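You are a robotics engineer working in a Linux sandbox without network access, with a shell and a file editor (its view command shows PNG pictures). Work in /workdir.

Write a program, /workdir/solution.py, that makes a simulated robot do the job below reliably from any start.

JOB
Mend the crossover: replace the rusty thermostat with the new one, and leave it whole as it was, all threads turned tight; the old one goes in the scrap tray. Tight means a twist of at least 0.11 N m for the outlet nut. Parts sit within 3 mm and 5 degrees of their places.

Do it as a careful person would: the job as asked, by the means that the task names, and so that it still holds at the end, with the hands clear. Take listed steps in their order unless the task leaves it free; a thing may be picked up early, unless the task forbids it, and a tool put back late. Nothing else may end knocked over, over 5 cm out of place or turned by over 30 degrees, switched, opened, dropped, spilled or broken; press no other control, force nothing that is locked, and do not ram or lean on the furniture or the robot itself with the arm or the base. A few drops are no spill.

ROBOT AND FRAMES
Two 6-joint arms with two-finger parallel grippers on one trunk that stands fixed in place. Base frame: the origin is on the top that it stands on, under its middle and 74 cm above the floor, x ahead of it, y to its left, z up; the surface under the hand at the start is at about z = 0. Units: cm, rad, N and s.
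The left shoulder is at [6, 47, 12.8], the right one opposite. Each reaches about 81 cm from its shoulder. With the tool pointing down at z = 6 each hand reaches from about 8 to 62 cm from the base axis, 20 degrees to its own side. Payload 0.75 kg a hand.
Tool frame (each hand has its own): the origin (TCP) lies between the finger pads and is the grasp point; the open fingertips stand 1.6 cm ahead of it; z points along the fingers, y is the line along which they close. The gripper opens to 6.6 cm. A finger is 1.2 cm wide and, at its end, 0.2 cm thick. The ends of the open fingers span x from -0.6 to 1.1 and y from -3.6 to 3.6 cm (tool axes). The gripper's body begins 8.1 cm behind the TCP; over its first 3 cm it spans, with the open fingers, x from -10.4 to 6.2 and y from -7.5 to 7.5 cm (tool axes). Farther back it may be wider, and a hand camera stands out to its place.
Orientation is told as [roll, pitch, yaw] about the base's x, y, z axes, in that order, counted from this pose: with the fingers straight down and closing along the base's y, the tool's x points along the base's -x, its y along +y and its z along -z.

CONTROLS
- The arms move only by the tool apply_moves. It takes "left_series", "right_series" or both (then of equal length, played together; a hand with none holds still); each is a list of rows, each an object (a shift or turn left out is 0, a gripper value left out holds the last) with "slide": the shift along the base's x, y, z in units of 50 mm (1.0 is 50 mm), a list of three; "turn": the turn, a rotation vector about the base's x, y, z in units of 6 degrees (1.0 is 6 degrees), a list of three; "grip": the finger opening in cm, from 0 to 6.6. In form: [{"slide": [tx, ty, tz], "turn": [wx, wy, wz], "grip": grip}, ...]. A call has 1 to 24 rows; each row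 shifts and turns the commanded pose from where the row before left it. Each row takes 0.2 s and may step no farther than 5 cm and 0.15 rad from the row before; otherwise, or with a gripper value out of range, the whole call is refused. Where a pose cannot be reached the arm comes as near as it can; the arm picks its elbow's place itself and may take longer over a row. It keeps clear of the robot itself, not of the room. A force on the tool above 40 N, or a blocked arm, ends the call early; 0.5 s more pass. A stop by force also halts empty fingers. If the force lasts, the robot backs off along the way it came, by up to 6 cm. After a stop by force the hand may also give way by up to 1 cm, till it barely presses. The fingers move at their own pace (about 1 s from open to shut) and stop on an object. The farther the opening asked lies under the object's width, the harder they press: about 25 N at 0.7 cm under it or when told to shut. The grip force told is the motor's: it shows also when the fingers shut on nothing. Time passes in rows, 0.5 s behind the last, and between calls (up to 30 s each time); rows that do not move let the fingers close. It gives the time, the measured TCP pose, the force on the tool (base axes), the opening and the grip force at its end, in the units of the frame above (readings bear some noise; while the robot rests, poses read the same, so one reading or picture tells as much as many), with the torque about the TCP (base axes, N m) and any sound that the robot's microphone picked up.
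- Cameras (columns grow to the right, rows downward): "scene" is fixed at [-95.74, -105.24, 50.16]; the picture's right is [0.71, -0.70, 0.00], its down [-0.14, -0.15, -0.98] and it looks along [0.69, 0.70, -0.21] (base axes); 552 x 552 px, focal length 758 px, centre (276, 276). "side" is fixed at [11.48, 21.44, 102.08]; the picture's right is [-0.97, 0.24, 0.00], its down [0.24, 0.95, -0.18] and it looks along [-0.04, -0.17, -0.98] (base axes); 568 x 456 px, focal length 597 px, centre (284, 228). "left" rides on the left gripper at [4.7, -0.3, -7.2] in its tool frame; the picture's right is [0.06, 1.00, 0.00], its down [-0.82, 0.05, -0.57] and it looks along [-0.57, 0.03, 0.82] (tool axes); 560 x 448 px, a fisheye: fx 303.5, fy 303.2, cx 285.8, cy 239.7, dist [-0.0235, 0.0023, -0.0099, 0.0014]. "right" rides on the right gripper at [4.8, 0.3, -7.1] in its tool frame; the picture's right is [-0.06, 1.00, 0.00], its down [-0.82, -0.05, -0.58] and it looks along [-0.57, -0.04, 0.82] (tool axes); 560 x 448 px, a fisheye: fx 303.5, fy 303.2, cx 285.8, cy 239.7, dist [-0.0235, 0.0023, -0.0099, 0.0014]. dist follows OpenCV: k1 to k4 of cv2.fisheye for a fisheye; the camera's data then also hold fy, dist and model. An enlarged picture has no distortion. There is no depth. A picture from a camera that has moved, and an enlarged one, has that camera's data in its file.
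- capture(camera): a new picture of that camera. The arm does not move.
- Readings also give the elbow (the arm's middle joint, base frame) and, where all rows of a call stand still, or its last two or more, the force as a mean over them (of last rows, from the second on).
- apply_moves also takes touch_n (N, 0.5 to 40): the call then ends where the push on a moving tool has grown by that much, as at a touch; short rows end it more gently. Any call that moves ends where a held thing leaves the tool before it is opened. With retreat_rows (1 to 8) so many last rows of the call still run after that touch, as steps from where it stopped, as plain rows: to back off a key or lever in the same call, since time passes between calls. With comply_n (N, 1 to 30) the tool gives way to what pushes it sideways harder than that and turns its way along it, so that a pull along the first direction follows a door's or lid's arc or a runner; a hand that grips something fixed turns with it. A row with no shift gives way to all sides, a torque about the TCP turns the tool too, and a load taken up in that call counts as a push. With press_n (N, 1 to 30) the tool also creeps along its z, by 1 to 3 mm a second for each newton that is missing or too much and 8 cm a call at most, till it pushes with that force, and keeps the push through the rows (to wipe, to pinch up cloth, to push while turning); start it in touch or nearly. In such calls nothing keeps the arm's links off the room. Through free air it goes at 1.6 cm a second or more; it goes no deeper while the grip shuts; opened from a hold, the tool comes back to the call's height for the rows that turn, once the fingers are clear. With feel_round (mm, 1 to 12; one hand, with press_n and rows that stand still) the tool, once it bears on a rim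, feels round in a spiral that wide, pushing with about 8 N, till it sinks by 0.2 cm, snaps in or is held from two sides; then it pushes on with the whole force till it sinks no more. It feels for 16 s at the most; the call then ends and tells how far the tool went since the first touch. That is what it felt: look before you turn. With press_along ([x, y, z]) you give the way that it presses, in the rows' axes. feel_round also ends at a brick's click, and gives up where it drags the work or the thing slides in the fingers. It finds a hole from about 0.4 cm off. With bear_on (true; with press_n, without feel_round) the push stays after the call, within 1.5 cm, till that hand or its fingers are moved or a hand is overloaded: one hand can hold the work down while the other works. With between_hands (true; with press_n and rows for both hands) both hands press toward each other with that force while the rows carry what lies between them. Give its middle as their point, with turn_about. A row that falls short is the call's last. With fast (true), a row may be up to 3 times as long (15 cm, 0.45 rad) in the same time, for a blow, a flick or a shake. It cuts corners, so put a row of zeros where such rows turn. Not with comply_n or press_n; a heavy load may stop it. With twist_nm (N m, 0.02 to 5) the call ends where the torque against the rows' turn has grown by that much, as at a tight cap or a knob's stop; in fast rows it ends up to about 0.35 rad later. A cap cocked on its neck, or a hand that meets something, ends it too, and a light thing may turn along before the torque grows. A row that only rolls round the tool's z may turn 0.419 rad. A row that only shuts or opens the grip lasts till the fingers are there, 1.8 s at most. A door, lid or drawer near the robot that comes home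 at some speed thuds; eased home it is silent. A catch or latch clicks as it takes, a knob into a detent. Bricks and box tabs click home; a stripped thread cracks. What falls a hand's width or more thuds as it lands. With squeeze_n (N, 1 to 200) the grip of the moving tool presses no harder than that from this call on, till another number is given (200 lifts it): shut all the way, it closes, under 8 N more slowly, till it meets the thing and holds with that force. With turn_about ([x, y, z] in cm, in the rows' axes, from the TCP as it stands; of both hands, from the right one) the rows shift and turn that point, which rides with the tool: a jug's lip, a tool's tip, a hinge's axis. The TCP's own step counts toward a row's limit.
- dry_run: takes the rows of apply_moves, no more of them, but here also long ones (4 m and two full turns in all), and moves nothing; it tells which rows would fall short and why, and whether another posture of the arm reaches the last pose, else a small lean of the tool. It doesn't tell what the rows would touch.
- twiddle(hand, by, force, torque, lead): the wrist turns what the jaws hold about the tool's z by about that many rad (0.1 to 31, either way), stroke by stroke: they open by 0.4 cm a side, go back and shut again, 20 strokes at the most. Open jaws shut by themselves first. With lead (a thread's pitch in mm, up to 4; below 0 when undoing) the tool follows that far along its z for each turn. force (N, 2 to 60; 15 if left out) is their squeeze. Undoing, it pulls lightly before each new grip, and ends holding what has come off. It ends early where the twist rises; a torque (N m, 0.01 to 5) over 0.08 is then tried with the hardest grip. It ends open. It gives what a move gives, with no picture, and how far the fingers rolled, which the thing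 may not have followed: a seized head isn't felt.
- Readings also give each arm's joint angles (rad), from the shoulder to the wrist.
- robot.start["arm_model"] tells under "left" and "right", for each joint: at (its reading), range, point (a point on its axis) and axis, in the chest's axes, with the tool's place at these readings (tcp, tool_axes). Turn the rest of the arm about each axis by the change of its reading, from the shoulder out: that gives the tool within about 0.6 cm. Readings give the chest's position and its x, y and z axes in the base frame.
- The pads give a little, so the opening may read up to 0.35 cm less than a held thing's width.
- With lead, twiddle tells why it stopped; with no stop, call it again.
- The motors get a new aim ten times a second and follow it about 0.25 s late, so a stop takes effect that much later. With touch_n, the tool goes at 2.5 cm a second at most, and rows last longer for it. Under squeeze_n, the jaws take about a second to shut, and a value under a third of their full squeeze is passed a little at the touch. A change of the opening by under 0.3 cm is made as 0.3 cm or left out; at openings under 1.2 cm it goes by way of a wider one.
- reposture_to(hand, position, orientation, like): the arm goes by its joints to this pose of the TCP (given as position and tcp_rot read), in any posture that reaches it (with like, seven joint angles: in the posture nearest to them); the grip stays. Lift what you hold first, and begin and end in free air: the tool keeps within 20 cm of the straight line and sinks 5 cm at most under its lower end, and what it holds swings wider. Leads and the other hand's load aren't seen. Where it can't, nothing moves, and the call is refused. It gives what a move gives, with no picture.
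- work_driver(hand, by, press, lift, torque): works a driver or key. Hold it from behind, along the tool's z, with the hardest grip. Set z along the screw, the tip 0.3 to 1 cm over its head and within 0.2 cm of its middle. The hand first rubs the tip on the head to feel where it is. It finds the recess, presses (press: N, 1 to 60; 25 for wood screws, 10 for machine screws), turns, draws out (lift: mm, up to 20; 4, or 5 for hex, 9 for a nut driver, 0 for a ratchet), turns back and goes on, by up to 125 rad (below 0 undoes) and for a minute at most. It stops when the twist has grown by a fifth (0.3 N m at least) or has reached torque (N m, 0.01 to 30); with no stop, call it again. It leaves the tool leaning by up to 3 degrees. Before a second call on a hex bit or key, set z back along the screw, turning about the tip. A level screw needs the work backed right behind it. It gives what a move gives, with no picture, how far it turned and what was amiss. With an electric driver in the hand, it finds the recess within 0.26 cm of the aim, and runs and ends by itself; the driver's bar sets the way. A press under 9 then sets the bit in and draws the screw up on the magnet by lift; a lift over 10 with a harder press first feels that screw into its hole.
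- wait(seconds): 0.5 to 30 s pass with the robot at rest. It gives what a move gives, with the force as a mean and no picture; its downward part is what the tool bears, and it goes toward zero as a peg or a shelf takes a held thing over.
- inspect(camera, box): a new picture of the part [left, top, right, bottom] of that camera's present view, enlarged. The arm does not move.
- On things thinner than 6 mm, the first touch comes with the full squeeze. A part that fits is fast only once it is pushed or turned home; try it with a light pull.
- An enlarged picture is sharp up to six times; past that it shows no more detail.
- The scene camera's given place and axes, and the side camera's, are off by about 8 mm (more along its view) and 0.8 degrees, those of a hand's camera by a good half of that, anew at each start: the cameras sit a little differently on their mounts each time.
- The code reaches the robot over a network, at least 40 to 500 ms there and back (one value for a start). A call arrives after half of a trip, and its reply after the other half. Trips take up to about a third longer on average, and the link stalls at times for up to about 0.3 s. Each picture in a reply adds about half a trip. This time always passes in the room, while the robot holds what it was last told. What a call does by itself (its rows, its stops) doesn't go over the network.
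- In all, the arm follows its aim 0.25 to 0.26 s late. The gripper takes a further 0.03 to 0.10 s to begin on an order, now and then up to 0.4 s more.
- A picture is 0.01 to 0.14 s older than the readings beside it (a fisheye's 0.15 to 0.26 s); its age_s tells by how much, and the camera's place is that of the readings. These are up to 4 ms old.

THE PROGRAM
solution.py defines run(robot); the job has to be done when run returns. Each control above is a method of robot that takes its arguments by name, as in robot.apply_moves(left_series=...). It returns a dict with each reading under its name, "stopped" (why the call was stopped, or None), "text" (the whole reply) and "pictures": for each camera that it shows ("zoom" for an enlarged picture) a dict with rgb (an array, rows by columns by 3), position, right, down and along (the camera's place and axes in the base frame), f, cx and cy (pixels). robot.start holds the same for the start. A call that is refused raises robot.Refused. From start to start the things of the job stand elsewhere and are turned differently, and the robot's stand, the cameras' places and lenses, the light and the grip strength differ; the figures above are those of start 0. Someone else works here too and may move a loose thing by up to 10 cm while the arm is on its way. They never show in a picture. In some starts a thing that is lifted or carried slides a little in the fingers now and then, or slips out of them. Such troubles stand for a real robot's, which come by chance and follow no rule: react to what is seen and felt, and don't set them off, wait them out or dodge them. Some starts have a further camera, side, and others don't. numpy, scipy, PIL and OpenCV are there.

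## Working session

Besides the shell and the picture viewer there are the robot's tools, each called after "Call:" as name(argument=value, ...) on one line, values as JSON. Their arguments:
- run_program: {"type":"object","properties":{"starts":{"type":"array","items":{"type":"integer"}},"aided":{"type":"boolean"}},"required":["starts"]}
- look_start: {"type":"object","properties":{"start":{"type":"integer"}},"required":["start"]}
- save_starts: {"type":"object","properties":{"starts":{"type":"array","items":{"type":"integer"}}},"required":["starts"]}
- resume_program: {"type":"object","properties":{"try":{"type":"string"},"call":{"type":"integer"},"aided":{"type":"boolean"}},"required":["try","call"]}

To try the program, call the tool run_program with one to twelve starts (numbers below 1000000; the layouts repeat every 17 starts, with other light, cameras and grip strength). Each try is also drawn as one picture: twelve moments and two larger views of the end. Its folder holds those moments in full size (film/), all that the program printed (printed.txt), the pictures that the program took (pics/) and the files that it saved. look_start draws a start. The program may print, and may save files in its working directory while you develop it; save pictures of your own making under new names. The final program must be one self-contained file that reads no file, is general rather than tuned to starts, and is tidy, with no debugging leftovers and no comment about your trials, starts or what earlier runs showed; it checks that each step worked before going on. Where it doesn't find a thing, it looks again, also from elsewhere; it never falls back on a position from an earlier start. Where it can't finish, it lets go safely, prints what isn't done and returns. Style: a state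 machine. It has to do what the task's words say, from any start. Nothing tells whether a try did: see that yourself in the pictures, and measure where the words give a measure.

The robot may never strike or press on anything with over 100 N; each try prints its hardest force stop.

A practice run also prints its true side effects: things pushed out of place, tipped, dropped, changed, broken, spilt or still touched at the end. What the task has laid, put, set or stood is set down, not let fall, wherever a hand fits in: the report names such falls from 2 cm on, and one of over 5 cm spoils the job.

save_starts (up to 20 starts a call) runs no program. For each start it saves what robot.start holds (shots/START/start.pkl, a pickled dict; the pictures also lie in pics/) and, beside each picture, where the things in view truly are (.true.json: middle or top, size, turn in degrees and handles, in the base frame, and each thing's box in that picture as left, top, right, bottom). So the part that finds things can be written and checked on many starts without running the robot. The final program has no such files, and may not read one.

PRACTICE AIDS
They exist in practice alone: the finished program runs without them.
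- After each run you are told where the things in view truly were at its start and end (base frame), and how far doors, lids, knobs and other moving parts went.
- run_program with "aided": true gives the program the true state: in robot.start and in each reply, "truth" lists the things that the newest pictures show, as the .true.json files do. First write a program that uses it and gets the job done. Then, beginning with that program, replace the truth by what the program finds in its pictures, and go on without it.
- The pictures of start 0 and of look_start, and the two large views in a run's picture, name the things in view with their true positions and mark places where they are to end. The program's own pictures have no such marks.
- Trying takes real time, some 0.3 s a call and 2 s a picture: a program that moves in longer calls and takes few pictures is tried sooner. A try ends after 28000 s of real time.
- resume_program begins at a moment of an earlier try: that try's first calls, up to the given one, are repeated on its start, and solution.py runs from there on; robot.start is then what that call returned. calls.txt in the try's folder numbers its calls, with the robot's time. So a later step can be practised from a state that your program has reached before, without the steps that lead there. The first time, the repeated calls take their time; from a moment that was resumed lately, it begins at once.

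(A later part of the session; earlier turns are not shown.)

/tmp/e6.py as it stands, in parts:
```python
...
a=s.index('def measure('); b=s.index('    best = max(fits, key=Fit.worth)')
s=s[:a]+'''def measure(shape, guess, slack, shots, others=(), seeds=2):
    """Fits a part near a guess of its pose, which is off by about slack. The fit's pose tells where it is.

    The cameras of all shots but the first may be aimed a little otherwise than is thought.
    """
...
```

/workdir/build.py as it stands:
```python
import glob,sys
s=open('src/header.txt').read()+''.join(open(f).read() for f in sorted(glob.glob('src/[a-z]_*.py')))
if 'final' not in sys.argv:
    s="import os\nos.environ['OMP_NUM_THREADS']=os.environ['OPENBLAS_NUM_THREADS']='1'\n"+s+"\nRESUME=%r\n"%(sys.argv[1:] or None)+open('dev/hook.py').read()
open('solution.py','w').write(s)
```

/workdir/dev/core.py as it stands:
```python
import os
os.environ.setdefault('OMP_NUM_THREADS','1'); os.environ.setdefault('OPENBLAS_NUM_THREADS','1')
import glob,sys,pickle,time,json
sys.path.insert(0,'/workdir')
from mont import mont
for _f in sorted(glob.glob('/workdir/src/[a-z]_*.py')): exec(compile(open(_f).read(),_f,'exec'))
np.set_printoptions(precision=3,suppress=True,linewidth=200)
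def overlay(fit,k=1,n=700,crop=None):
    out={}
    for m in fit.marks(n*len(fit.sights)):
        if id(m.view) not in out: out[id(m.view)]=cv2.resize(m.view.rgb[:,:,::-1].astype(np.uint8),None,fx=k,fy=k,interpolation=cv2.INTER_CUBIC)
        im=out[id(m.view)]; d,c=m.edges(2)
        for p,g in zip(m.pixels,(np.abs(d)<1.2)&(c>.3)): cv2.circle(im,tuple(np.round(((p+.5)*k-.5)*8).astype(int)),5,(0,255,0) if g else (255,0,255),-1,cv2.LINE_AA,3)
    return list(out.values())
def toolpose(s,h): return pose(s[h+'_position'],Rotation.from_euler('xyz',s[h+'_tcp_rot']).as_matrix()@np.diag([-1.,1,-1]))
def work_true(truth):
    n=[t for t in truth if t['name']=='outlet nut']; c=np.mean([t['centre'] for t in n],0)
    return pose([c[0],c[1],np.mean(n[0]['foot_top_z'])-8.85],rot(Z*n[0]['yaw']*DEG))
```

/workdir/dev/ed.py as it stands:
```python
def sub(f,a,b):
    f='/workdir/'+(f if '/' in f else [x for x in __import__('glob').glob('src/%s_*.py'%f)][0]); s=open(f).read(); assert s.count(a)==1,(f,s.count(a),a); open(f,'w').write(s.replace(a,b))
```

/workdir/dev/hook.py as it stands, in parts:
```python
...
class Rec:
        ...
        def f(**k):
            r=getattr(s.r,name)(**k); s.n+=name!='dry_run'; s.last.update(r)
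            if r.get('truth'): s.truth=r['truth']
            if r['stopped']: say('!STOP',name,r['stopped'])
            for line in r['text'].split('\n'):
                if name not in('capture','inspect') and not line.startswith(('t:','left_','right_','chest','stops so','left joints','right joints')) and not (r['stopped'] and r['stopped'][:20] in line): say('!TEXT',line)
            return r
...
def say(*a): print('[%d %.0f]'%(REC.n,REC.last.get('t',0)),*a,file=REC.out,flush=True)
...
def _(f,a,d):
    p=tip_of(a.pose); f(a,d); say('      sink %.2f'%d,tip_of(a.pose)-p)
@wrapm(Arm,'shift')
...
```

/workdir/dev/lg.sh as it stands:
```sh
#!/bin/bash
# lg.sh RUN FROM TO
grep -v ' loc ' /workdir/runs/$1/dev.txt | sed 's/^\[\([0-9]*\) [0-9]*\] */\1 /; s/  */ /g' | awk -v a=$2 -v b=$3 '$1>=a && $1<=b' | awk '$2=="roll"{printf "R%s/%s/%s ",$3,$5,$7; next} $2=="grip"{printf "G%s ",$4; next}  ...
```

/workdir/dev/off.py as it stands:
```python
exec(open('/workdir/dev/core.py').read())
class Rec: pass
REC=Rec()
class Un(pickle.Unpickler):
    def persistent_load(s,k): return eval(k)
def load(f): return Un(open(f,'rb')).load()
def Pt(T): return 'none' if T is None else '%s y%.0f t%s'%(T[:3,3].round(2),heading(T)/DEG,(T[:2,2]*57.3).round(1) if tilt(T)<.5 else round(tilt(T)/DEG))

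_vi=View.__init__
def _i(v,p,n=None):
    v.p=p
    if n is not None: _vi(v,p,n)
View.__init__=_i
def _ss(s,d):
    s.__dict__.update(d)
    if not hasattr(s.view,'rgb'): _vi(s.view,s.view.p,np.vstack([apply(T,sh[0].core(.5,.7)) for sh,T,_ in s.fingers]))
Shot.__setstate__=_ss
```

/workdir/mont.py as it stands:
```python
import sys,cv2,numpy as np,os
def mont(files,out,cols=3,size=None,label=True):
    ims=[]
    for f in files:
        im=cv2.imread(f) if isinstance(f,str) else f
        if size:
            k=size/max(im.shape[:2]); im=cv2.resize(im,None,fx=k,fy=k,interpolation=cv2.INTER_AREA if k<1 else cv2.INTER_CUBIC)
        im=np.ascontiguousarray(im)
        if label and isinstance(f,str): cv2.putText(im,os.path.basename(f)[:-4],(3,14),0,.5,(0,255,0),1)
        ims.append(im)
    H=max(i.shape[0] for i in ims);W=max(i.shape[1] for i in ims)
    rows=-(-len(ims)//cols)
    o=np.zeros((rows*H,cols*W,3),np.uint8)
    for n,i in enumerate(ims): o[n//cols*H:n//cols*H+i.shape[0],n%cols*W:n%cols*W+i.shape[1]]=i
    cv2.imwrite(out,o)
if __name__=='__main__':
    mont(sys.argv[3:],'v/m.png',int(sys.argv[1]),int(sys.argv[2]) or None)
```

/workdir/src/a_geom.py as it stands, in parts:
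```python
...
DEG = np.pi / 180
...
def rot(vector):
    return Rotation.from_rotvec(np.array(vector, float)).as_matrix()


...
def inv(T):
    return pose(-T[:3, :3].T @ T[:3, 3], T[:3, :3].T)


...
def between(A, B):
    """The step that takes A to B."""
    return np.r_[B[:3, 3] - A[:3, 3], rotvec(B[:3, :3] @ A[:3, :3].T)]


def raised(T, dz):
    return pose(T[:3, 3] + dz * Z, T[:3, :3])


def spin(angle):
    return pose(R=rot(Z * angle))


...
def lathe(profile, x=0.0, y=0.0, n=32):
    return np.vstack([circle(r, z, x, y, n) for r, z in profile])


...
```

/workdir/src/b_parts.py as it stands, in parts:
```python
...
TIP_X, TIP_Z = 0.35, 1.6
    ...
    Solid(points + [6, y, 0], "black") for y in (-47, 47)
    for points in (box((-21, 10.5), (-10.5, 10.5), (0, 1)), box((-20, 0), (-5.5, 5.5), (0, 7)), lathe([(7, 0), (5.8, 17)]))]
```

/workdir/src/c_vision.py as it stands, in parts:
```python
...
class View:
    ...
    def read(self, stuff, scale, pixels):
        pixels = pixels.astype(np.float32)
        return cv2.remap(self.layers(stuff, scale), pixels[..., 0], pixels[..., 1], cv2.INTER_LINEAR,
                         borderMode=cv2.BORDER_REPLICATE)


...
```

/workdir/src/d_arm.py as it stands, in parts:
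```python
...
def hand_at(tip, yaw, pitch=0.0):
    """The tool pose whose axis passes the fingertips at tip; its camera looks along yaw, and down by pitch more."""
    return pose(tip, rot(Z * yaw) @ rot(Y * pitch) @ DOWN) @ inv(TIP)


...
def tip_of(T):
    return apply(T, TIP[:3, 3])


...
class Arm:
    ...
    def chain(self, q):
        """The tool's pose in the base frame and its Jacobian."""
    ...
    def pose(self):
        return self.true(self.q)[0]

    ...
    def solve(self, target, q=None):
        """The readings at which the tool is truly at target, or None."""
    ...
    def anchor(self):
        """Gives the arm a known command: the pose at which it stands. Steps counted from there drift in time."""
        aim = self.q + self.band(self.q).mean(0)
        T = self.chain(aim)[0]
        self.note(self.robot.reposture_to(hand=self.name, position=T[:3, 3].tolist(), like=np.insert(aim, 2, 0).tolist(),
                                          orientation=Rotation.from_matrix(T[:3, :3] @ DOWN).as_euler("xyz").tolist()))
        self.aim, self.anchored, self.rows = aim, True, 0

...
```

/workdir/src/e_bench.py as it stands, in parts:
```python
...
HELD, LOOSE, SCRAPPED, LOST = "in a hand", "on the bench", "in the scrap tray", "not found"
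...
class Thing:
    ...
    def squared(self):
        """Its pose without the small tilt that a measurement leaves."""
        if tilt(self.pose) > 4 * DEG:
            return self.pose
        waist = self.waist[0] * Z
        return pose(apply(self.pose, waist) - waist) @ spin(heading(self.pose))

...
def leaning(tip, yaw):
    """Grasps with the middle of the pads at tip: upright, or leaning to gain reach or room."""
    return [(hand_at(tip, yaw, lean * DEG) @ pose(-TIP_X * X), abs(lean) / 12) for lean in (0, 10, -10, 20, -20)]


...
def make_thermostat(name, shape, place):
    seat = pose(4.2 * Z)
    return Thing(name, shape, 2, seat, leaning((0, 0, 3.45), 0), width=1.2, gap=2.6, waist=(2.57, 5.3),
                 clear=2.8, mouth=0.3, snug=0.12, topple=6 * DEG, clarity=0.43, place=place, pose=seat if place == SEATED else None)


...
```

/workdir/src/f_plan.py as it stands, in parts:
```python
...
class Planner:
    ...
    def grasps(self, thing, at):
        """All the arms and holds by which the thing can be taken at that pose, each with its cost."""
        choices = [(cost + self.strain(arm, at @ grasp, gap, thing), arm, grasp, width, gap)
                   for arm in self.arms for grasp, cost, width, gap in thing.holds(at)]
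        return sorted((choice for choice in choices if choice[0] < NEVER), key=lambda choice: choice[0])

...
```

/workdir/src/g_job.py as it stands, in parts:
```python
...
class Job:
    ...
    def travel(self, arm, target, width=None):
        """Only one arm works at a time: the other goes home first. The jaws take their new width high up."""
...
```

```bash
cd /workdir && grep 'TEXT right hand' runs/035_start145/dev.txt | cut -c1-20,75-260; cat > dev/t22.py <<'E'
exec(open('/workdir/dev/off.py').read())
job,W=load(sorted(glob.glob('/workdir/runs/035_start145/s/*_job.pkl'))[-1]); b=job.bench; a=job.arms[1]
for T in a.mishaps: B=inv(a.base)@T; print(B[:3,3].round(1),B[:3,2].round(2),B[:3,0].round(2),a.solve(T).round(2))
E
python3 dev/t22.py
cat > dev/x1.py <<'E'
b=job.bench; t=b.new; t.place=LOOSE; a=job.arms[1]
T0=t.squared()
job.travel(a,raised(T0@t.grasps[0][0],8),2.6)
a.anchor()
for yaw in (0,180):
  for side in (0,10,-10,20,-20):
    out=[]
    for lean in (-30,-20,-10,0,10,20,30):
      for h in (3.45,):
        T=T0@spin(yaw*DEG)@pose((0,0,h),rot(X*side*DEG))@hand_at((0,0,0),0,lean*DEG)@pose(-TIP_X*X)
        q=a.solve(T)
        if q is None: out.append('none'); continue
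        path=list(np.linspace(a.aim,a.solve(raised(T,6),q) if a.solve(raised(T,6),q) is not None else q,8))+[q]
        poses=[a.chain(x)[0] for x in path]; st=[between(x,y) for x,y in zip(poses,poses[1:])]
        r=REC.r.dry_run(right_series=[{"slide": (s[:3] / 5).round(5).tolist(), "turn": (s[3:] / (6 * DEG)).round(5).tolist()} for s in st])
        import re
        m=re.findall(r'short by ([0-9.]+) cm',r['text']); out.append(m[-1] if m else 'ok')
        if side==0 and lean==0: say(r['text'],list(r))
    say(yaw,side,out)
E
python3 build.py 032_start145 316 /workdir/dev/x1.py
```

```text
[334 657] !TEXT righ row 3 (row 3: the arm would meet the robot's body; short by 0.6 cm and 0.0 rad)
[339 666] !TEXT righ row 4 (row 4: the arm would meet the robot's body; short by 0.7 cm and 0.0 rad)
[346 682] !TEXT righ row 4 (row 4: the arm would meet the robot's body; short by 0.4 cm and 0.0 rad)
[351 691] !TEXT righ row 3 (row 3: the arm would meet the robot's body; short by 0.4 cm and 0.0 rad)
[356 698] !TEXT righ row 4 (row 4: the arm would meet the robot's body; short by 0.9 cm and 0.017 rad)
[364 716] !TEXT righ row 4 (row 4: the arm would meet the robot's body; short by 0.6 cm and 0.0 rad)
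[370 727] !TEXT righ row 4 (row 4: the arm would meet the robot's body; short by 0.8 cm and 0.0 rad)
[375 734] !TEXT righ row 4 (row 4: the arm would meet the robot's body; short by 0.8 cm and 0.0 rad)
[384 751] !TEXT righ row 2 (row 2: the arm would meet the robot's body; short by 0.6 cm and 0.017 rad)
[393 770] !TEXT righ row 3 (row 3: the arm would meet the robot's body; short by 0.8 cm and 0.017 rad)
[ -1.6 -33.6   4.8] [ 0.3   0.15 -0.94] [-0.85 -0.4  -0.34] [ 2.44 -0.4   2.67 -0.38  1.08  2.23]
[ -0.9 -33.2   6.9] [-0.    0.01 -1.  ] [-0.91 -0.42 -0.  ] [ 1.99 -0.58  2.65 -0.02  1.08  1.59]
[ -1.6 -33.5   7. ] [-0.    0.01 -1.  ] [0.91 0.41 0.  ] [ 2.04 -0.58  2.65 -0.03  1.08 -1.49]
[ -1.  -33.1   6.8] [-0.31 -0.12 -0.94] [ 0.87  0.37 -0.34] [ 1.57 -0.5   2.65  0.33  1.15 -2.13]
[ -1.4 -33.4   6.9] [-0.16 -0.06 -0.99] [ 0.9   0.41 -0.17] [ 1.8  -0.56  2.66  0.17  1.09 -1.84]
[ -1.3 -33.3   6.9] [ 0.15  0.08 -0.98] [-0.89 -0.43 -0.17] [ 2.23 -0.54  2.65 -0.21  1.11  1.9 ]
[ -0.3 -32.9   6.9] [-0.31 -0.13 -0.94] [-0.85 -0.4   0.34] [ 1.53 -0.48  2.64  0.32  1.17  0.95]
[ -0.7 -33.    7. ] [-0.16 -0.06 -0.99] [-0.89 -0.42  0.17] [ 1.75 -0.55  2.65  0.17  1.1   1.24]
[ -2.  -33.7   4.8] [ 0.15  0.08 -0.99] [0.89 0.42 0.17] [ 2.28 -0.48  2.69 -0.23  1.01 -1.16]
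[ -1.6 -33.5   4.8] [ 0.3   0.15 -0.94] [-0.85 -0.4  -0.34] [ 2.44 -0.4   2.67 -0.38  1.08  2.23]
```

Call:
resume_program(try="032_start145", call=316)

```text
start 145: the program ran to its end; ended at 634 s after 77 calls; force stops 0; side effects: none; picture: runs/036_start145/film.png
truly, at the start (base frame, cm): new thermostat middle [-1.0, -33.4, 2.0], turned 21.0 degrees; water outlet middle [11.1, -0.4, 11.0], turned -82.0 degrees; outlet nut middle [9.8, 5.1, 8.5], turned -82.0 degrees; outlet nut middle [11.3, -6.0, 8.5], turned -82.0 degrees; scrap top [3.1, 27.8, 0.0], turned -82.0 degrees; thermostat leaflet middle [42.6, 5.3, 12.9], turned -87.0 degrees; thermostat holder middle [9.7, -27.8, 1.2], turned -82.0 degrees; scrap tray middle [3.1, 27.8, 1.3], turned -82.0 degrees
truly, at the end (base frame, cm): new thermostat middle [-1.0, -33.4, 2.0], turned 21.0 degrees; outlet seal middle [-6.0, -11.7, 0.1], turned -170.0 degrees; water outlet middle [23.8, 10.1, 4.0], turned -82.0 degrees; outlet nut middle [-2.0, 12.9, 0.2], turned 159.0 degrees; outlet nut middle [24.4, -6.6, 0.2], turned 67.0 degrees; rusty thermostat middle [3.1, 27.8, 2.4], turned -81.0 degrees; scrap top [3.1, 27.8, 0.0], turned -82.0 degrees; thermostat holder middle [9.7, -27.8, 1.2], turned -82.0 degrees; scrap tray middle [3.1, 27.8, 1.3], turned -82.0 degrees; thermostat leaflet middle [42.6, 5.3, 12.9], turned -87.0 degrees
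```

```bash
cd /workdir && cut -c1-700 runs/036_start145/dev.txt
```

```text
[323 623] right hand would fall short: row 8 (row 8: the arm would meet the robot's body; short by 3.3 cm and 0.0 rad; no clear posture reaches the last pose from here; it does with the tool turned by [-0.244, -0.105, 0.0] rad about the base axes) ['stopped', 'text', 'right hand would fall short', 'pictures']
[323 623] 0 0 ['1.9', '2.7', '3.1', '3.3', '3.6', '3.8', '4.0']
[323 623] 0 10 ['3.6', '3.8', '4.2', '4.5', '4.7', '4.9', '5.0']
[323 623] 0 -10 ['ok', 'ok', 'ok', '0.8', '1.3', '1.5', '1.8']
[323 623] 0 20 ['4.4', '4.7', '4.9', '5.3', '5.5', '5.6', '0.7']
[323 623] 0 -20 ['ok', 'ok', 'ok', 'ok', 'ok', 'ok', 'ok']
[323 623] right hand would fall short: row 8 (row 8: the arm would meet the robot's body; short by 2.8 cm and 0.0 rad; no clear posture reaches the last pose from here; it does with the tool turned by [-0.244, -0.105, 0.0] rad about the base axes) ['stopped', 'text', 'right hand would fall short', 'pictures']
[323 623] 180 0 ['3.5', '3.3', '2.9', '2.8', '2.0', '1.6', '2.0']
[323 623] 180 10 ['0.7', '0.7', 'ok', 'ok', 'ok', 'ok', 'ok']
[323 623] 180 -10 ['4.8', '4.7', '4.5', '4.2', '3.9', '3.5', '3.0']
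[323 623] 180 20 ['ok', 'ok', 'ok', 'ok', 'ok', 'ok', 'ok']
[323 623] 180 -20 ['0.3', '5.6', '5.4', '5.1', '4.7', '4.5', '4.2']
[323 623] # END cpu 2
```

```bash
cd /workdir && python3 - <<'E'
exec(open('dev/ed.py').read())
sub('b','lathe([(7, 0), (5.8, 17)]))]','lathe([(7, 0), (9.5, 12), (9.5, 16)]))]')
sub('e','''    return Thing(name, shape, 2, seat, leaning((0, 0, 3.45), 0), width=1.2,''','''    by_its_bridge = [(pose(3.45 * Z, rot(X * cant * DEG)) @ grasp, cost + abs(cant) / 3) for cant in (0, 14, -14)
                     for grasp, cost in leaning((0, 0, 0), 0)]
    return Thing(name, shape, 2, seat, by_its_bridge, width=1.2,''')
E
python3 build.py 032_start145 316
```

```text
(no output)
```

Call:
resume_program(try="032_start145", call=316, aided=true)

```text
start 145: the program ran to its end; ended at 1388 s after 446 calls; force stops 1, the hardest at 40 N; side effects: none; picture: runs/037_start145/film.png
truly, at the start (base frame, cm): new thermostat middle [-1.0, -33.4, 2.0], turned 21.0 degrees; water outlet middle [11.1, -0.4, 11.0], turned -82.0 degrees; outlet nut middle [9.8, 5.1, 8.5], turned -82.0 degrees; outlet nut middle [11.3, -6.0, 8.5], turned -82.0 degrees; scrap top [3.1, 27.8, 0.0], turned -82.0 degrees; thermostat leaflet middle [42.6, 5.3, 12.9], turned -87.0 degrees; thermostat holder middle [9.7, -27.8, 1.2], turned -82.0 degrees; scrap tray middle [3.1, 27.8, 1.3], turned -82.0 degrees
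truly, at the end (base frame, cm): new thermostat middle [10.5, -0.5, 6.2], turned -82.0 degrees; outlet seal middle [10.5, -0.4, 7.0], turned -81.0 degrees; water outlet middle [11.1, -0.3, 11.0], turned -82.0 degrees; outlet nut middle [9.8, 5.1, 8.5], turned 89.0 degrees; outlet nut middle [11.3, -6.0, 8.5], turned -153.0 degrees; rusty thermostat middle [3.1, 27.8, 2.4], turned -81.0 degrees; scrap top [3.1, 27.8, 0.0], turned -82.0 degrees; thermostat holder middle [9.7, -27.8, 1.2], turned -82.0 degrees; scrap tray middle [3.1, 27.8, 1.3], turned -82.0 degrees; thermostat leaflet middle [42.6, 5.3, 12.9], turned -87.0 degrees
fit: the nut has not caught its thread
Done: the new thermostat is in, both nuts are tight, the old one is in the scrap tray.
```

```bash
cd /workdir && dev/lg.sh 037_start145 326 365 150; grep -n '!STOP' runs/037_start145/dev.txt | cut -c1-100;  grep -v ' loc ' runs/037_start145/dev.txt | grep -B6 -A22 '!STOP' | sed 's/^\[\([0-9]*\) [0-9]*\] */\1 /; s/  */ /g' | cut -c1-140
```

```text
326 find new t True [ 30.84 -16.56 0.59] y103 t[-0.8 11.6] 10s | T (31.0 -16.0 0.0) y103 t0
326 # take new thermostat 1 cpu 12
331 see new t loose [ 30.75 -16.18 0.39] y103 t[0.2 0.7] m0.88 l0.86 | T (31.0 -16.0 0.0) y103 t0
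333 see new t loose [ 30.79 -16.22 0.37] y103 t[0.6 0.6] m0.86 l0.76 | T (31.0 -16.0 0.0) y103 t0
a0 G1.22 338 see new t held [ 31.39 -16.17 2.99] y102 t[-13.6 -2.9] m0.81 l0.75 H[ 0.25 -0. 3.55] | T (31.0 -16.0 1.9) y103 t17
338 # fit new thermostat 1 cpu 14
341 see new t held [-0.01 0.09 8.43] y1 t[-0.7 1.8] m0.69 l0.63 H[0.28 0.09 3.59] | T (-0.0 0.2 8.4) y0 t2
344 see new t held [0.03 0.02 5.18] y-0 t[-0.1 -0.4] m0.71 l0.56 H[0.26 0.07 3.6 ] | T (0.0 -0.1 5.2) y-1 t0
a2 347 sink 1.18 [ 0.17 -0.08 -0.88]
349 see new t held [-0.04 0.07 4.22] y-0 t[ 0.1 -0.3] m0.67 l0.53 H[0.2 0.02 3.53] | T (-0.0 0.1 4.2) y-1 t0
354 see new t askew [-0.05 0.02 4.23] y-1 t[0.1 0.6] m0.75 l0.50 | T (-0.0 0.1 4.2) y-1 t0
354 # take seal ring 1 cpu 15
359 see seal loose [ 8.72 -18.02 0.17] y-90 t[ 0.7 -1.8] m0.98 l1.43 
362 see seal loose [ 8.73 -18.03 0.14] y-90 t[ 0.6 -2.2] m0.94 l1.44 
a0 G0.47 
80:[434 860] !STOP apply_moves stopped in row 8 (right hand): the force on the tool passed its limit
424 grip r 1.19 30.4 tip [ 7.97 12.81 0.25]
426 see outle held [ 7.9 12.95 2.1 ] y179 t[-0.5 0.3] m0.95 l0.95 H[-0.03 -0.01 0.4 ] | T (7.9 12.9 2.3) y149 t0
426 # fit outlet nut 1 cpu 24
429 see outle held [ 5.74 0.2 10.76] y-30 t[-1.3 -0.2] m0.78 l0.76 H[ 0.01 -0.01 0.37] | T (5.8 0.1 10.9) y-60 t0
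432 see outle held [5.65 0.06 9.97] y-30 t[-0.7 0.2] m0.86 l0.79 H[0.04 0. 0.34] | T (5.7 0.1 10.1) y-61 t1
433 align 1 [-0.11 -0.01 1.68]
434 !STOP apply_moves stopped in row 8 (right hand): the force on the tool passed its limit at 40 N (the readings are from after the stop); 
437 see outle held [ 5.57 -0.02 9.11] y-31 t[-1.6 0.5] m0.86 l0.98 H[0.06 0. 0.32] | T (5.6 -0.0 9.2) y-61 t1
438 roll -180 w 1.19 lag 0.41 tq 0.05 [5.53 0. 9.45]
439 sink -0.80 [-0.06 0.06 0.62]
439 !TROUBLE Trouble('the nut has not caught its thread') ['fit', 'start_thread']
439 # fit outlet nut 2 cpu 25
442 see outle held [ 5.43 0.07 10.97] y-31 t[3.5 0.6] m0.78 l0.83 H[-0. -0.03 0.3 ] | T (5.5 0.1 11.0) y-60 t2
445 see outle held [ 5.62 0.13 10.07] y-30 t[-2.5 -0.4] m0.82 l0.77 H[ 0.06 -0. 0.31] | T (5.6 0.1 10.1) y-60 t2
446 align 1 [-0.11 0.01 1.76]
447 sink 1.21 [ 0.12 -0.02 -1.09]
448 sink 0.45 [ 0.04 -0.01 0. ]
449 see outle held [ 5.64 -0.01 9. ] y-31 t[-1.7 -0.1] m0.90 l1.01 H[ 0.05 -0.02 0.29] | T (5.6 -0.0 9.1) y-61 t0
450 roll -180 w 1.22 lag 0.54 tq 0.08 [5.62 0.01 9.31]
451 sink -0.80 [ 0.01 -0.05 -0.06]
453 # screw outlet nut 1 cpu 26
457 see outle threaded [5.61 0.03 8.98] y150 t[-0.1 -1.6] m0.95 l1.27 | T (5.6 -0.0 9.0) y119 t0
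460 see outle threaded [ 5.64 -0. 8.97] y149 t[-1.1 -0.7] m0.95 l1.16 | T (5.6 -0.0 9.0) y119 t0
462 align 1 [0.01 0.05 0.16]
463 grip r 1.19 30.2 tip [ 5.62 -0.06 9.68]
464 roll -180 w 1.19 lag 1.10 tq 0.14 [5.62 0. 9.62]
468 sink -0.30 [-0.14 0.08 0.12]
469 sink -0.18 [ 0.23 -0.06 0. ]
470 sink -0.32 [-0.13 -0.01 0.22]
```

```bash
cd /workdir && python3 - <<'E'
s=open('/workdir/dev/hook.py').read()
s=s.replace("p=tip_of(a.pose); f(a,d); say('      sink %.2f'%d,tip_of(a.pose)-p)","p=tip_of(a.pose); F=np.array(REC.last[a.name+'_contact_force']); f(a,d); say('      sink %.2f'%d,tip_of(a.pose)-p,'F',F.round().astype(int),np.round(REC.last[a.name+'_contact_force']).astype(int))")
open('/workdir/dev/hook.py','w').write(s)
E
python3 build.py
```

```text
(no output)
```

Call:
run_program(starts=[151,152,153,154,155,156,167], aided=true)

```text
start 151: the program ran to its end; ended at 1344 s after 724 calls; force stops 0; side effects: none; picture: runs/038_start151/film.png
truly, at the start (base frame, cm): new thermostat middle [25.2, -21.7, 2.2], turned -10.0 degrees; water outlet middle [17.6, -3.8, 11.1], turned -86.0 degrees; outlet nut middle [16.6, 1.8, 8.7], turned -86.0 degrees; outlet nut middle [17.4, -9.4, 8.7], turned -86.0 degrees; scrap top [11.4, 24.9, 0.2], turned -86.0 degrees; thermostat leaflet middle [45.2, -5.2, 13.1], turned -78.0 degrees; thermostat holder middle [14.4, -31.1, 1.4], turned -86.0 degrees; scrap tray middle [11.4, 24.9, 1.5], turned -86.0 degrees
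truly, at the end (base frame, cm): new thermostat middle [17.0, -3.8, 6.4], turned 93.0 degrees; water outlet middle [17.6, -3.7, 11.1], turned -86.0 degrees; outlet nut middle [16.6, 1.8, 8.7], turned -155.0 degrees; outlet nut middle [17.4, -9.4, 8.7], turned 80.0 degrees; rusty thermostat middle [11.5, 24.6, 2.6], turned -42.0 degrees; scrap top [11.4, 24.9, 0.2], turned -86.0 degrees; thermostat holder middle [14.4, -31.1, 1.4], turned -86.0 degrees; scrap tray middle [11.4, 24.9, 1.5], turned -86.0 degrees; thermostat leaflet middle [45.2, -5.2, 13.1], turned -78.0 degrees
scrap: stopped in row 8 (left hand): the held thing left the tool; the commanded pose is now the measured one
take: the outlet nut is not where it was
Done: the new thermostat is in, both nuts are tight, the old one is in the scrap tray.

start 152: the program ran to its end; ended at 1552 s after 811 calls; force stops 0; side effects: none; picture: runs/038_start152/film.png
truly, at the start (base frame, cm): new thermostat middle [18.0, 27.7, 1.6], turned -87.0 degrees; water outlet middle [12.5, -0.6, 10.7], turned 99.0 degrees; outlet nut middle [14.0, -6.0, 8.2], turned 99.0 degrees; outlet nut middle [12.2, 5.0, 8.2], turned 99.0 degrees; scrap top [21.1, -28.6, -0.3], turned 99.0 degrees; thermostat holder middle [22.4, 20.5, 0.9], turned 136.0 degrees; scrap tray middle [21.1, -28.6, 1.0], turned 99.0 degrees
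truly, at the end (base frame, cm): new thermostat middle [13.1, -0.5, 5.9], turned 100.0 degrees; water outlet middle [12.5, -0.7, 10.7], turned 99.0 degrees; outlet nut middle [14.0, -6.0, 8.2], turned 150.0 degrees; outlet nut middle [12.2, 5.0, 8.2], turned 73.0 degrees; rusty thermostat middle [21.2, -28.5, 2.1], turned 101.0 degrees; scrap top [21.1, -28.6, -0.3], turned 99.0 degrees; scrap tray middle [21.1, -28.6, 1.0], turned 99.0 degrees; thermostat holder middle [22.4, 20.5, 0.9], turned 136.0 degrees
take: stopped in row 9 (right hand): the held thing left the tool; the commanded pose is now the measured one
take: no hand can get at the new thermostat
Done: the new thermostat is in, both nuts are tight, the old one is in the scrap tray.

start 153: the program ran to its end; ended at 1245 s after 669 calls; force stops 0; side effects: none; picture: runs/038_start153/film.png
truly, at the start (base frame, cm): new thermostat middle [5.1, -14.9, 2.4], turned 15.0 degrees; water outlet middle [20.5, -2.5, 11.3], turned -92.0 degrees; outlet nut middle [20.1, 3.1, 8.8], turned -92.0 degrees; outlet nut middle [19.7, -8.1, 8.8], turned -92.0 degrees; scrap top [17.5, 26.6, 0.4], turned -92.0 degrees; thermostat leaflet middle [47.2, -6.9, 13.2], turned -102.0 degrees; thermostat holder middle [14.4, -29.3, 1.6], turned -92.0 degrees; scrap tray middle [17.5, 26.6, 1.7], turned -92.0 degrees
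truly, at the end (base frame, cm): new thermostat middle [19.9, -2.5, 6.6], turned 87.0 degrees; water outlet middle [20.5, -2.5, 11.3], turned -92.0 degrees; outlet nut middle [20.1, 3.1, 8.8], turned 18.0 degrees; outlet nut middle [19.7, -8.1, 8.8], turned 140.0 degrees; rusty thermostat middle [17.6, 26.6, 2.8], turned -92.0 degrees; scrap top [17.5, 26.6, 0.4], turned -92.0 degrees; thermostat holder middle [14.4, -29.3, 1.6], turned -92.0 degrees; scrap tray middle [17.5, 26.6, 1.7], turned -92.0 degrees; thermostat leaflet middle [47.2, -6.9, 13.2], turned -102.0 degrees
Done: the new thermostat is in, both nuts are tight, the old one is in the scrap tray.

start 154: the program ran to its end; ended at 1406 s after 639 calls; force stops 0; side effects: none; picture: runs/038_start154/film.png
truly, at the start (base frame, cm): new thermostat middle [25.1, -34.3, 1.6], turned 67.0 degrees; water outlet middle [15.8, -4.6, 10.6], turned -92.0 degrees; outlet nut middle [15.4, 1.0, 8.1], turned -92.0 degrees; outlet nut middle [15.1, -10.2, 8.1], turned -92.0 degrees; scrap top [12.6, 24.5, -0.4], turned -92.0 degrees; thermostat leaflet middle [36.1, -4.0, 12.5], turned -91.0 degrees; thermostat holder middle [10.0, -31.4, 0.8], turned -92.0 degrees; scrap tray middle [12.6, 24.5, 0.9], turned -92.0 degrees
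truly, at the end (base frame, cm): new thermostat middle [15.3, -4.5, 5.8], turned 87.0 degrees; water outlet middle [15.8, -4.5, 10.6], turned -92.0 degrees; outlet nut middle [15.4, 1.0, 8.1], turned 139.0 degrees; outlet nut middle [15.1, -10.2, 8.1], turned 142.0 degrees; rusty thermostat middle [12.7, 24.3, 2.0], turned -91.0 degrees; scrap top [12.6, 24.5, -0.4], turned -92.0 degrees; thermostat holder middle [10.0, -31.4, 0.8], turned -92.0 degrees; scrap tray middle [12.6, 24.5, 0.9], turned -92.0 degrees; thermostat leaflet middle [36.1, -4.0, 12.5], turned -91.0 degrees
Done: the new thermostat is in, both nuts are tight, the old one is in the scrap tray.

start 155: the program ran to its end; ended at 1353 s after 603 calls; force stops 0; side effects: none; picture: runs/038_start155/film.png
truly, at the start (base frame, cm): new thermostat middle [18.8, -18.9, 1.4], turned 95.0 degrees; water outlet middle [20.2, -0.5, 10.4], turned -88.0 degrees; outlet nut middle [19.4, 5.0, 7.9], turned -88.0 degrees; outlet nut middle [19.9, -6.2, 7.9], turned -88.0 degrees; scrap top [15.1, 28.3, -0.6], turned -88.0 degrees; thermostat leaflet middle [47.6, -6.6, 12.3], turned -75.0 degrees; scrap tray middle [15.1, 28.3, 0.7], turned -88.0 degrees; thermostat holder middle [16.2, -27.7, 0.6], turned -88.0 degrees
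truly, at the end (base frame, cm): new thermostat middle [19.6, -0.6, 5.6], turned 90.0 degrees; water outlet middle [20.3, -0.5, 10.4], turned -88.0 degrees; outlet nut middle [38.0, 16.5, -0.4], turned 35.0 degrees; outlet nut middle [19.9, -6.2, 7.9], turned -92.0 degrees; rusty thermostat middle [15.2, 28.2, 1.8], turned -86.0 degrees; scrap top [15.1, 28.3, -0.6], turned -88.0 degrees; scrap tray middle [15.1, 28.3, 0.7], turned -88.0 degrees; thermostat holder middle [16.2, -27.7, 0.6], turned -88.0 degrees; thermostat leaflet middle [47.6, -6.6, 12.3], turned -75.0 degrees
fit: the nut has not caught its thread
take: the outlet nut is not where it was
take: no hand can get at the outlet nut
take: no hand can get at the outlet nut
take: no hand can get at the outlet nut
take: no hand can get at the outlet nut
take: no hand can get at the outlet nut
take: no hand can get at the outlet nut
take: no hand can get at the outlet nut
take: no hand can get at the outlet nut
take: no hand can get at the outlet nut
Not done: the outlet nut is still on the bench.

start 156: the program ran to its end; ended at 1185 s after 648 calls; force stops 0; side effects: none; picture: runs/038_start156/film.png
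truly, at the start (base frame, cm): new thermostat middle [21.1, -22.0, 1.8], turned 154.0 degrees; water outlet middle [17.1, -3.9, 10.7], turned -94.0 degrees; outlet nut middle [16.9, 1.7, 8.2], turned -94.0 degrees; outlet nut middle [16.1, -9.5, 8.2], turned -94.0 degrees; scrap top [15.1, 25.3, -0.2], turned -94.0 degrees; thermostat leaflet middle [45.3, -5.4, 12.6], turned -101.0 degrees; thermostat holder middle [10.1, -30.5, 1.0], turned -94.0 degrees; scrap tray middle [15.1, 25.3, 1.1], turned -94.0 degrees
truly, at the end (base frame, cm): new thermostat middle [16.5, -3.9, 6.0], turned -95.0 degrees; water outlet middle [17.1, -3.9, 10.7], turned -94.0 degrees; outlet nut middle [16.9, 1.7, 8.2], turned 12.0 degrees; outlet nut middle [16.1, -9.5, 8.2], turned 138.0 degrees; rusty thermostat middle [15.1, 25.0, 2.2], turned -93.0 degrees; scrap top [15.1, 25.3, -0.2], turned -94.0 degrees; thermostat holder middle [10.1, -30.5, 1.0], turned -94.0 degrees; scrap tray middle [15.1, 25.3, 1.1], turned -94.0 degrees; thermostat leaflet middle [45.3, -5.4, 12.6], turned -101.0 degrees
Done: the new thermostat is in, both nuts are tight, the old one is in the scrap tray.

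start 167: the program ran to its end; ended at 993 s after 420 calls; force stops 3, the hardest at 58 N; side effects: none; picture: runs/038_start167/film.png
truly, at the start (base frame, cm): new thermostat middle [30.1, 19.2, 2.0], turned -130.0 degrees; water outlet middle [16.6, 8.4, 10.9], turned 83.0 degrees; outlet nut middle [16.5, 2.8, 8.4], turned 83.0 degrees; outlet nut middle [17.8, 13.9, 8.4], turned 83.0 degrees; scrap top [17.2, -20.8, 0.0], turned 83.0 degrees; thermostat holder middle [24.7, 34.7, 1.2], turned 83.0 degrees; scrap tray middle [17.2, -20.8, 1.3], turned 83.0 degrees
truly, at the end (base frame, cm): new thermostat middle [17.2, 8.3, 6.2], turned -97.0 degrees; outlet seal middle [17.2, 8.4, 7.0], turned -99.0 degrees; water outlet middle [30.6, -1.9, 1.5], turned 100.0 degrees; outlet nut middle [28.1, 10.1, 0.1], turned -68.0 degrees; outlet nut middle [34.5, 11.2, 0.1], turned -36.0 degrees; rusty thermostat middle [17.4, -20.6, 2.4], turned 85.0 degrees; scrap top [17.2, -20.8, 0.0], turned 83.0 degrees; thermostat holder middle [24.7, 34.7, 1.2], turned 83.0 degrees; scrap tray middle [17.2, -20.8, 1.3], turned 83.0 degrees
park: stopped in row 6 (left hand): the held thing left the tool; the commanded pose is now the measured one
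take: stopped in row 5 (left hand): the force on the tool passed its limit at 48 N (the readings are from after the stop); the commanded pose is now the measured one
take: stopped in row 6 (left hand): the force on the tool passed its limit at 47 N (the readings are from after the stop); the commanded pose is now the measured one
take: the water outlet is not where it was
take: the left arm fell short
take: the left arm fell short
take: stopped in row 4 (left hand): the force on the tool passed its limit at 58 N (the readings are from after the stop); the commanded pose is now the measured one
take: the water outlet is not where it was
take: the water outlet is not where it was
Not done: the water outlet is still on the bench; the outlet nut is still on the bench; the outlet nut is still on the bench.
```

```bash
cd /workdir && grep -v ' loc \|roll\|align\|grip\|sink' runs/038_start155/dev.txt | tail -42 | head -14 | sed 's/^\[\([0-9]*\) [0-9]*\] */\1 /; s/  */ /g' | cut -c1-140; grep 'find leaf' runs/038_start155/dev.txt;  grep 'see outle loose' runs/038_start155/dev.txt | head -3; grep -v ' loc \|roll\|align' runs/038_start167/dev.txt | grep -n 'water\|!' | sed 's/^[0-9]*:\[\([0-9]*\) [0-9]*\] */\1 /; s/  */ /g; s/(the readings.*one.)//' | grep -v '!STOP' | cut -c1-170; ls runs/038_start155/pics | tail -4;  ls runs/038_start167/pics | tail -8
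```

```text
501 ! UNSEEN outle loose [-16.07 11.93 -0.78] y149 t[0.5 0.5] m0.00 l0.06 | T (-16.4 18.9 0.0) y123 t0
501 find outle False [array([-16., 12., -1.]), array([-16., 12., -1.])] 0s | T (-16.4 18.9 0.0) y123 t0
501 !TROUBLE Trouble('the outlet nut is not where it was') ['take', 'close_in', 'confirm']
501 # search outlet nut 1 cpu 67
512 find outle True [-16.38 19.09 -0.17] y92 t[-0.3 1.5] 3s | T (-16.4 18.9 0.0) y123 t0
512 # take outlet nut 2 cpu 72
512 !TROUBLE Trouble('no hand can get at the outlet nut') ['take', 'grasp', 'best']
512 # search outlet nut 1 cpu 72
519 find outle True [-16.39 19.07 -1.21] y31 t[-1. 3.9] 5s | T (-16.4 18.9 0.0) y123 t0
519 # take outlet nut 3 cpu 78
519 !TROUBLE Trouble('no hand can get at the outlet nut') ['take', 'grasp', 'best']
519 # search outlet nut 1 cpu 79
529 find outle True [-16.46 19.02 -1.12] y78 t[-0.3 2.8] 3s | T (-16.4 18.9 0.0) y123 t0
529 # take outlet nut 4 cpu 83
[30 68]    find leafl True [ 7.21 27.73  0.68] y13 t[ 0.1 -0.5] 4s | T (7.0 27.7 0.0) y13 t0
[114 252]    see outle loose [-16.23  11.93  -0.79] y149 t[0.5 0.5] m0.89 l1.17  | T (-16.2 11.7 0.0) y120 t0
[199 415]    see outle loose [14.04 13.09 -0.38] y32 t[-0.1  0.3] m0.91 l1.11  | T (14.0 13.2 0.0) y2 t0
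[373 770]    see outle loose [14.05 13.12 -0.33] y33 t[-0.1  0.5] m0.91 l1.01  | T (14.0 13.2 0.0) y2 t0
4 !anchor moved [0.01 0.02 0.35]
192 # take water outlet 1 cpu 35
198 see water seated [-0.01 -0. 6.98] y-0 t[0.1 0.4] m0.78 l1.02 | T (-0.0 0.6 7.0) y0 t0
201 see water seated [ 0.01 -0.01 6.98] y0 t[0. 0.2] m0.76 l1.01 | T (-0.0 0.6 7.0) y0 t0
206 see water held [-0.12 -0.08 10.16] y-0 t[-0.3 0. ] m0.75 l1.06 H[0.35 0. 1.93] | T (-0.1 0.5 10.1) y0 t0
206 # park water outlet 1 cpu 38
207 !TROUBLE Trouble('stopped in row 6 (left hand): the held thing left the tool; the commanded pose is now the measured one') ['park', 'travel', 'follow', 'send']
210 # search water outlet 1 cpu 39
216 find water True [ 2.55 17.92 4.07] y-20 t126 14s | T (2.0 14.1 -6.1) y-19 t125
243 !anchor moved [-0.04 0. 0.16]
316 # take water outlet 2 cpu 71
322 see water loose [ 2.17 17.81 3.93] y-14 t125 m0.78 l1.12 | T (1.8 14.1 -5.6) y-14 t126
325 see water loose [ 1.33 17.92 3.97] y-1 t123 m0.72 l1.00 | T (1.2 14.1 -4.0) y-1 t123
326 !TROUBLE Trouble('stopped in row 5 (left hand): the force on the tool passed its limit at 48 N  ['take', 'settle', 'move', 'follow', 'send']
328 # take water outlet 3 cpu 72
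330 see water loose [ 2.99 17.6 3.9 ] y1 t125 m0.69 l1.05 | T (2.2 13.8 -6.0) y1 t125
332 see water loose [ 2.76 17.28 3.99] y-5 t128 m0.73 l1.07 | T (1.4 13.9 -6.4) y-5 t128
333 !TROUBLE Trouble('stopped in row 6 (left hand): the force on the tool passed its limit at 47 N  ['take', 'settle', 'move', 'follow', 'send']
335 # take water outlet 4 cpu 73
337 see water loose [ 0.99 17.16 4.17] y-4 t129 m0.76 l0.87 | T (-0.1 13.6 -6.2) y-4 t129
339 ! UNSEEN water loose [ 1.45 17.08 4.06] y-7 t127 m0.44 l0.41 | T (-0.1 12.1 -6.1) y-7 t128
339 find water True [ 1.16 15.62 4.14] y-7 t129 10s | T (-0.1 12.1 -6.1) y-7 t128
339 !TROUBLE Trouble('the water outlet is not where it was') ['take', 'close_in', 'confirm']
339 # take water outlet 5 cpu 84
343 see water loose [ 1.53 15.54 3.97] y-11 t125 m0.77 l1.00 | T (0.5 11.8 -4.7) y-11 t125
345 !TEXT left hand out of reach, approached as far as the arm can: row 4 (row 4: the arm would meet the robot's body; short by 0.2 cm and 0.087 rad)
345 !TROUBLE Trouble('the left arm fell short') ['take', 'close_in', 'move', 'follow', 'send']
347 # take water outlet 6 cpu 85
351 see water loose [ 0.92 15.48 3.95] y-15 t125 m0.70 l1.02 | T (0.7 11.7 -6.0) y-15 t125
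353 !TEXT left hand out of reach, approached as far as the arm can: row 8 (row 8: the arm would meet the robot's body; short by 0.2 cm and 0.052 rad)
353 !TROUBLE Trouble('the left arm fell short') ['take', 'close_in', 'move', 'follow', 'send']
355 # take water outlet 7 cpu 86
358 see water loose [ 1.22 15.4 3.92] y-16 t125 m0.84 l1.02 | T (0.3 11.6 -4.7) y-16 t125
360 see water loose [ 1.02 15.31 3.92] y-19 t125 m0.76 l0.88 | T (-0.1 11.6 -4.7) y-19 t125
361 !TROUBLE Trouble('stopped in row 4 (left hand): the force on the tool passed its limit at 58 N  ['take', 'settle', 'move', 'follow', 'send']
363 # take water outlet 8 cpu 86
365 see water loose [ 1.04 15.33 3.92] y-20 t125 m0.74 l0.98 | T (-0.1 11.6 -4.7) y-20 t125
367 see water loose [ 1.07 15.56 3.82] y-20 t122 m0.76 l0.99 | T (-0.1 11.7 -4.4) y-19 t122
378 ! UNSEEN water held [ 0.85 15.93 6.29] y-17 t129 m0.39 l0.48 H[-2.34 0.03 -0.97] | T (0.1 13.1 -4.1) y-14 t125
378 see water held [ 1.42 16.43 6.24] y-16 t128 m0.62 l0.85 H[-3.4 -0.17 -0.7 ] | T (0.1 13.1 -4.1) y-14 t125
378 # park water outlet 2 cpu 88
381 see water held [ -7.69 -11.11 8.35] y14 t122 m0.65 l0.90 H[-3.4 -0.26 -0.67] | T (-7.8 -15.0 -2.3) y15 t117
389 see water loose [ -8.18 -10.99 4.03] y16 t126 m0.82 l1.11 | T (-8.0 -14.7 -6.1) y16 t125
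389 # take water outlet 9 cpu 98
396 see water loose [ -8.07 -10.82 3.95] y8 t126 m0.68 l0.75 | T (-7.7 -14.7 -4.7) y9 t125
398 ! UNSEEN water loose [ -7.58 -11.38 4.74] y4 t137 m0.42 l0.61 | T (-6.9 -14.5 -5.3) y-3 t126
398 find water False [array([ -8., -11., 4.]), array([ -8., -11., 4.])] 10s | T (-6.9 -14.5 -5.3) y-3 t126
398 !TROUBLE Trouble('the water outlet is not where it was') ['take', 'close_in', 'confirm']
398 # search water outlet 1 cpu 109
412 find water True [ -7.94 -10.86 4.17] y-4 t125 12s | T (-7.2 -14.5 -6.1) y-3 t125
412 # take water outlet 10 cpu 122
415 see water loose [ -8.39 -10.96 4.11] y4 t125 m0.76 l0.95 | T (-7.7 -14.7 -4.7) y4 t125
417 ! UNSEEN water loose [ -8.82 -11.74 5.17] y6 t141 m0.36 l0.70 | T (-8.5 -14.6 -6.1) y17 t125
417 find water True [ -8.98 -11. 4.17] y17 t125 10s | T (-8.5 -14.6 -6.1) y17 t125
417 !TROUBLE Trouble('the water outlet is not where it was') ['take', 'close_in', 'confirm']
651_left.json
651_left.png
657_left.json
657_left.png
458_left.json
458_left.png
464_left.json
464_left.png
468_left.json
468_left.png
470_left.json
470_left.png
```

```bash
cd /workdir && ls runs/038_start167/o | awk -F_ '$1>=320' | tr '\n' ' '; python3 mont.py 3 480 runs/038_start155/pics/657_left.png runs/038_start167/o/0322_wat.jpg runs/038_start167/o/0325_wat.jpg runs/038_start167/o/0378_wat.jpg runs/038_start167/pics/468_left.png runs/038_start167/film/11_*
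```

```text
0322_wat.jpg 0325_wat.jpg 0330_wat.jpg 0332_wat.jpg 0337_wat.jpg 0339_wat.jpg 0343_wat.jpg 0351_wat.jpg 0358_wat.jpg 0360_wat.jpg 0365_wat.jpg 0367_wat.jpg 0378_wat.jpg 0381_wat.jpg 0389_wat.jpg 0396_wat.jpg 0398_wat.jpg 0415_wat.jpg 0417_wat.jpg 
```

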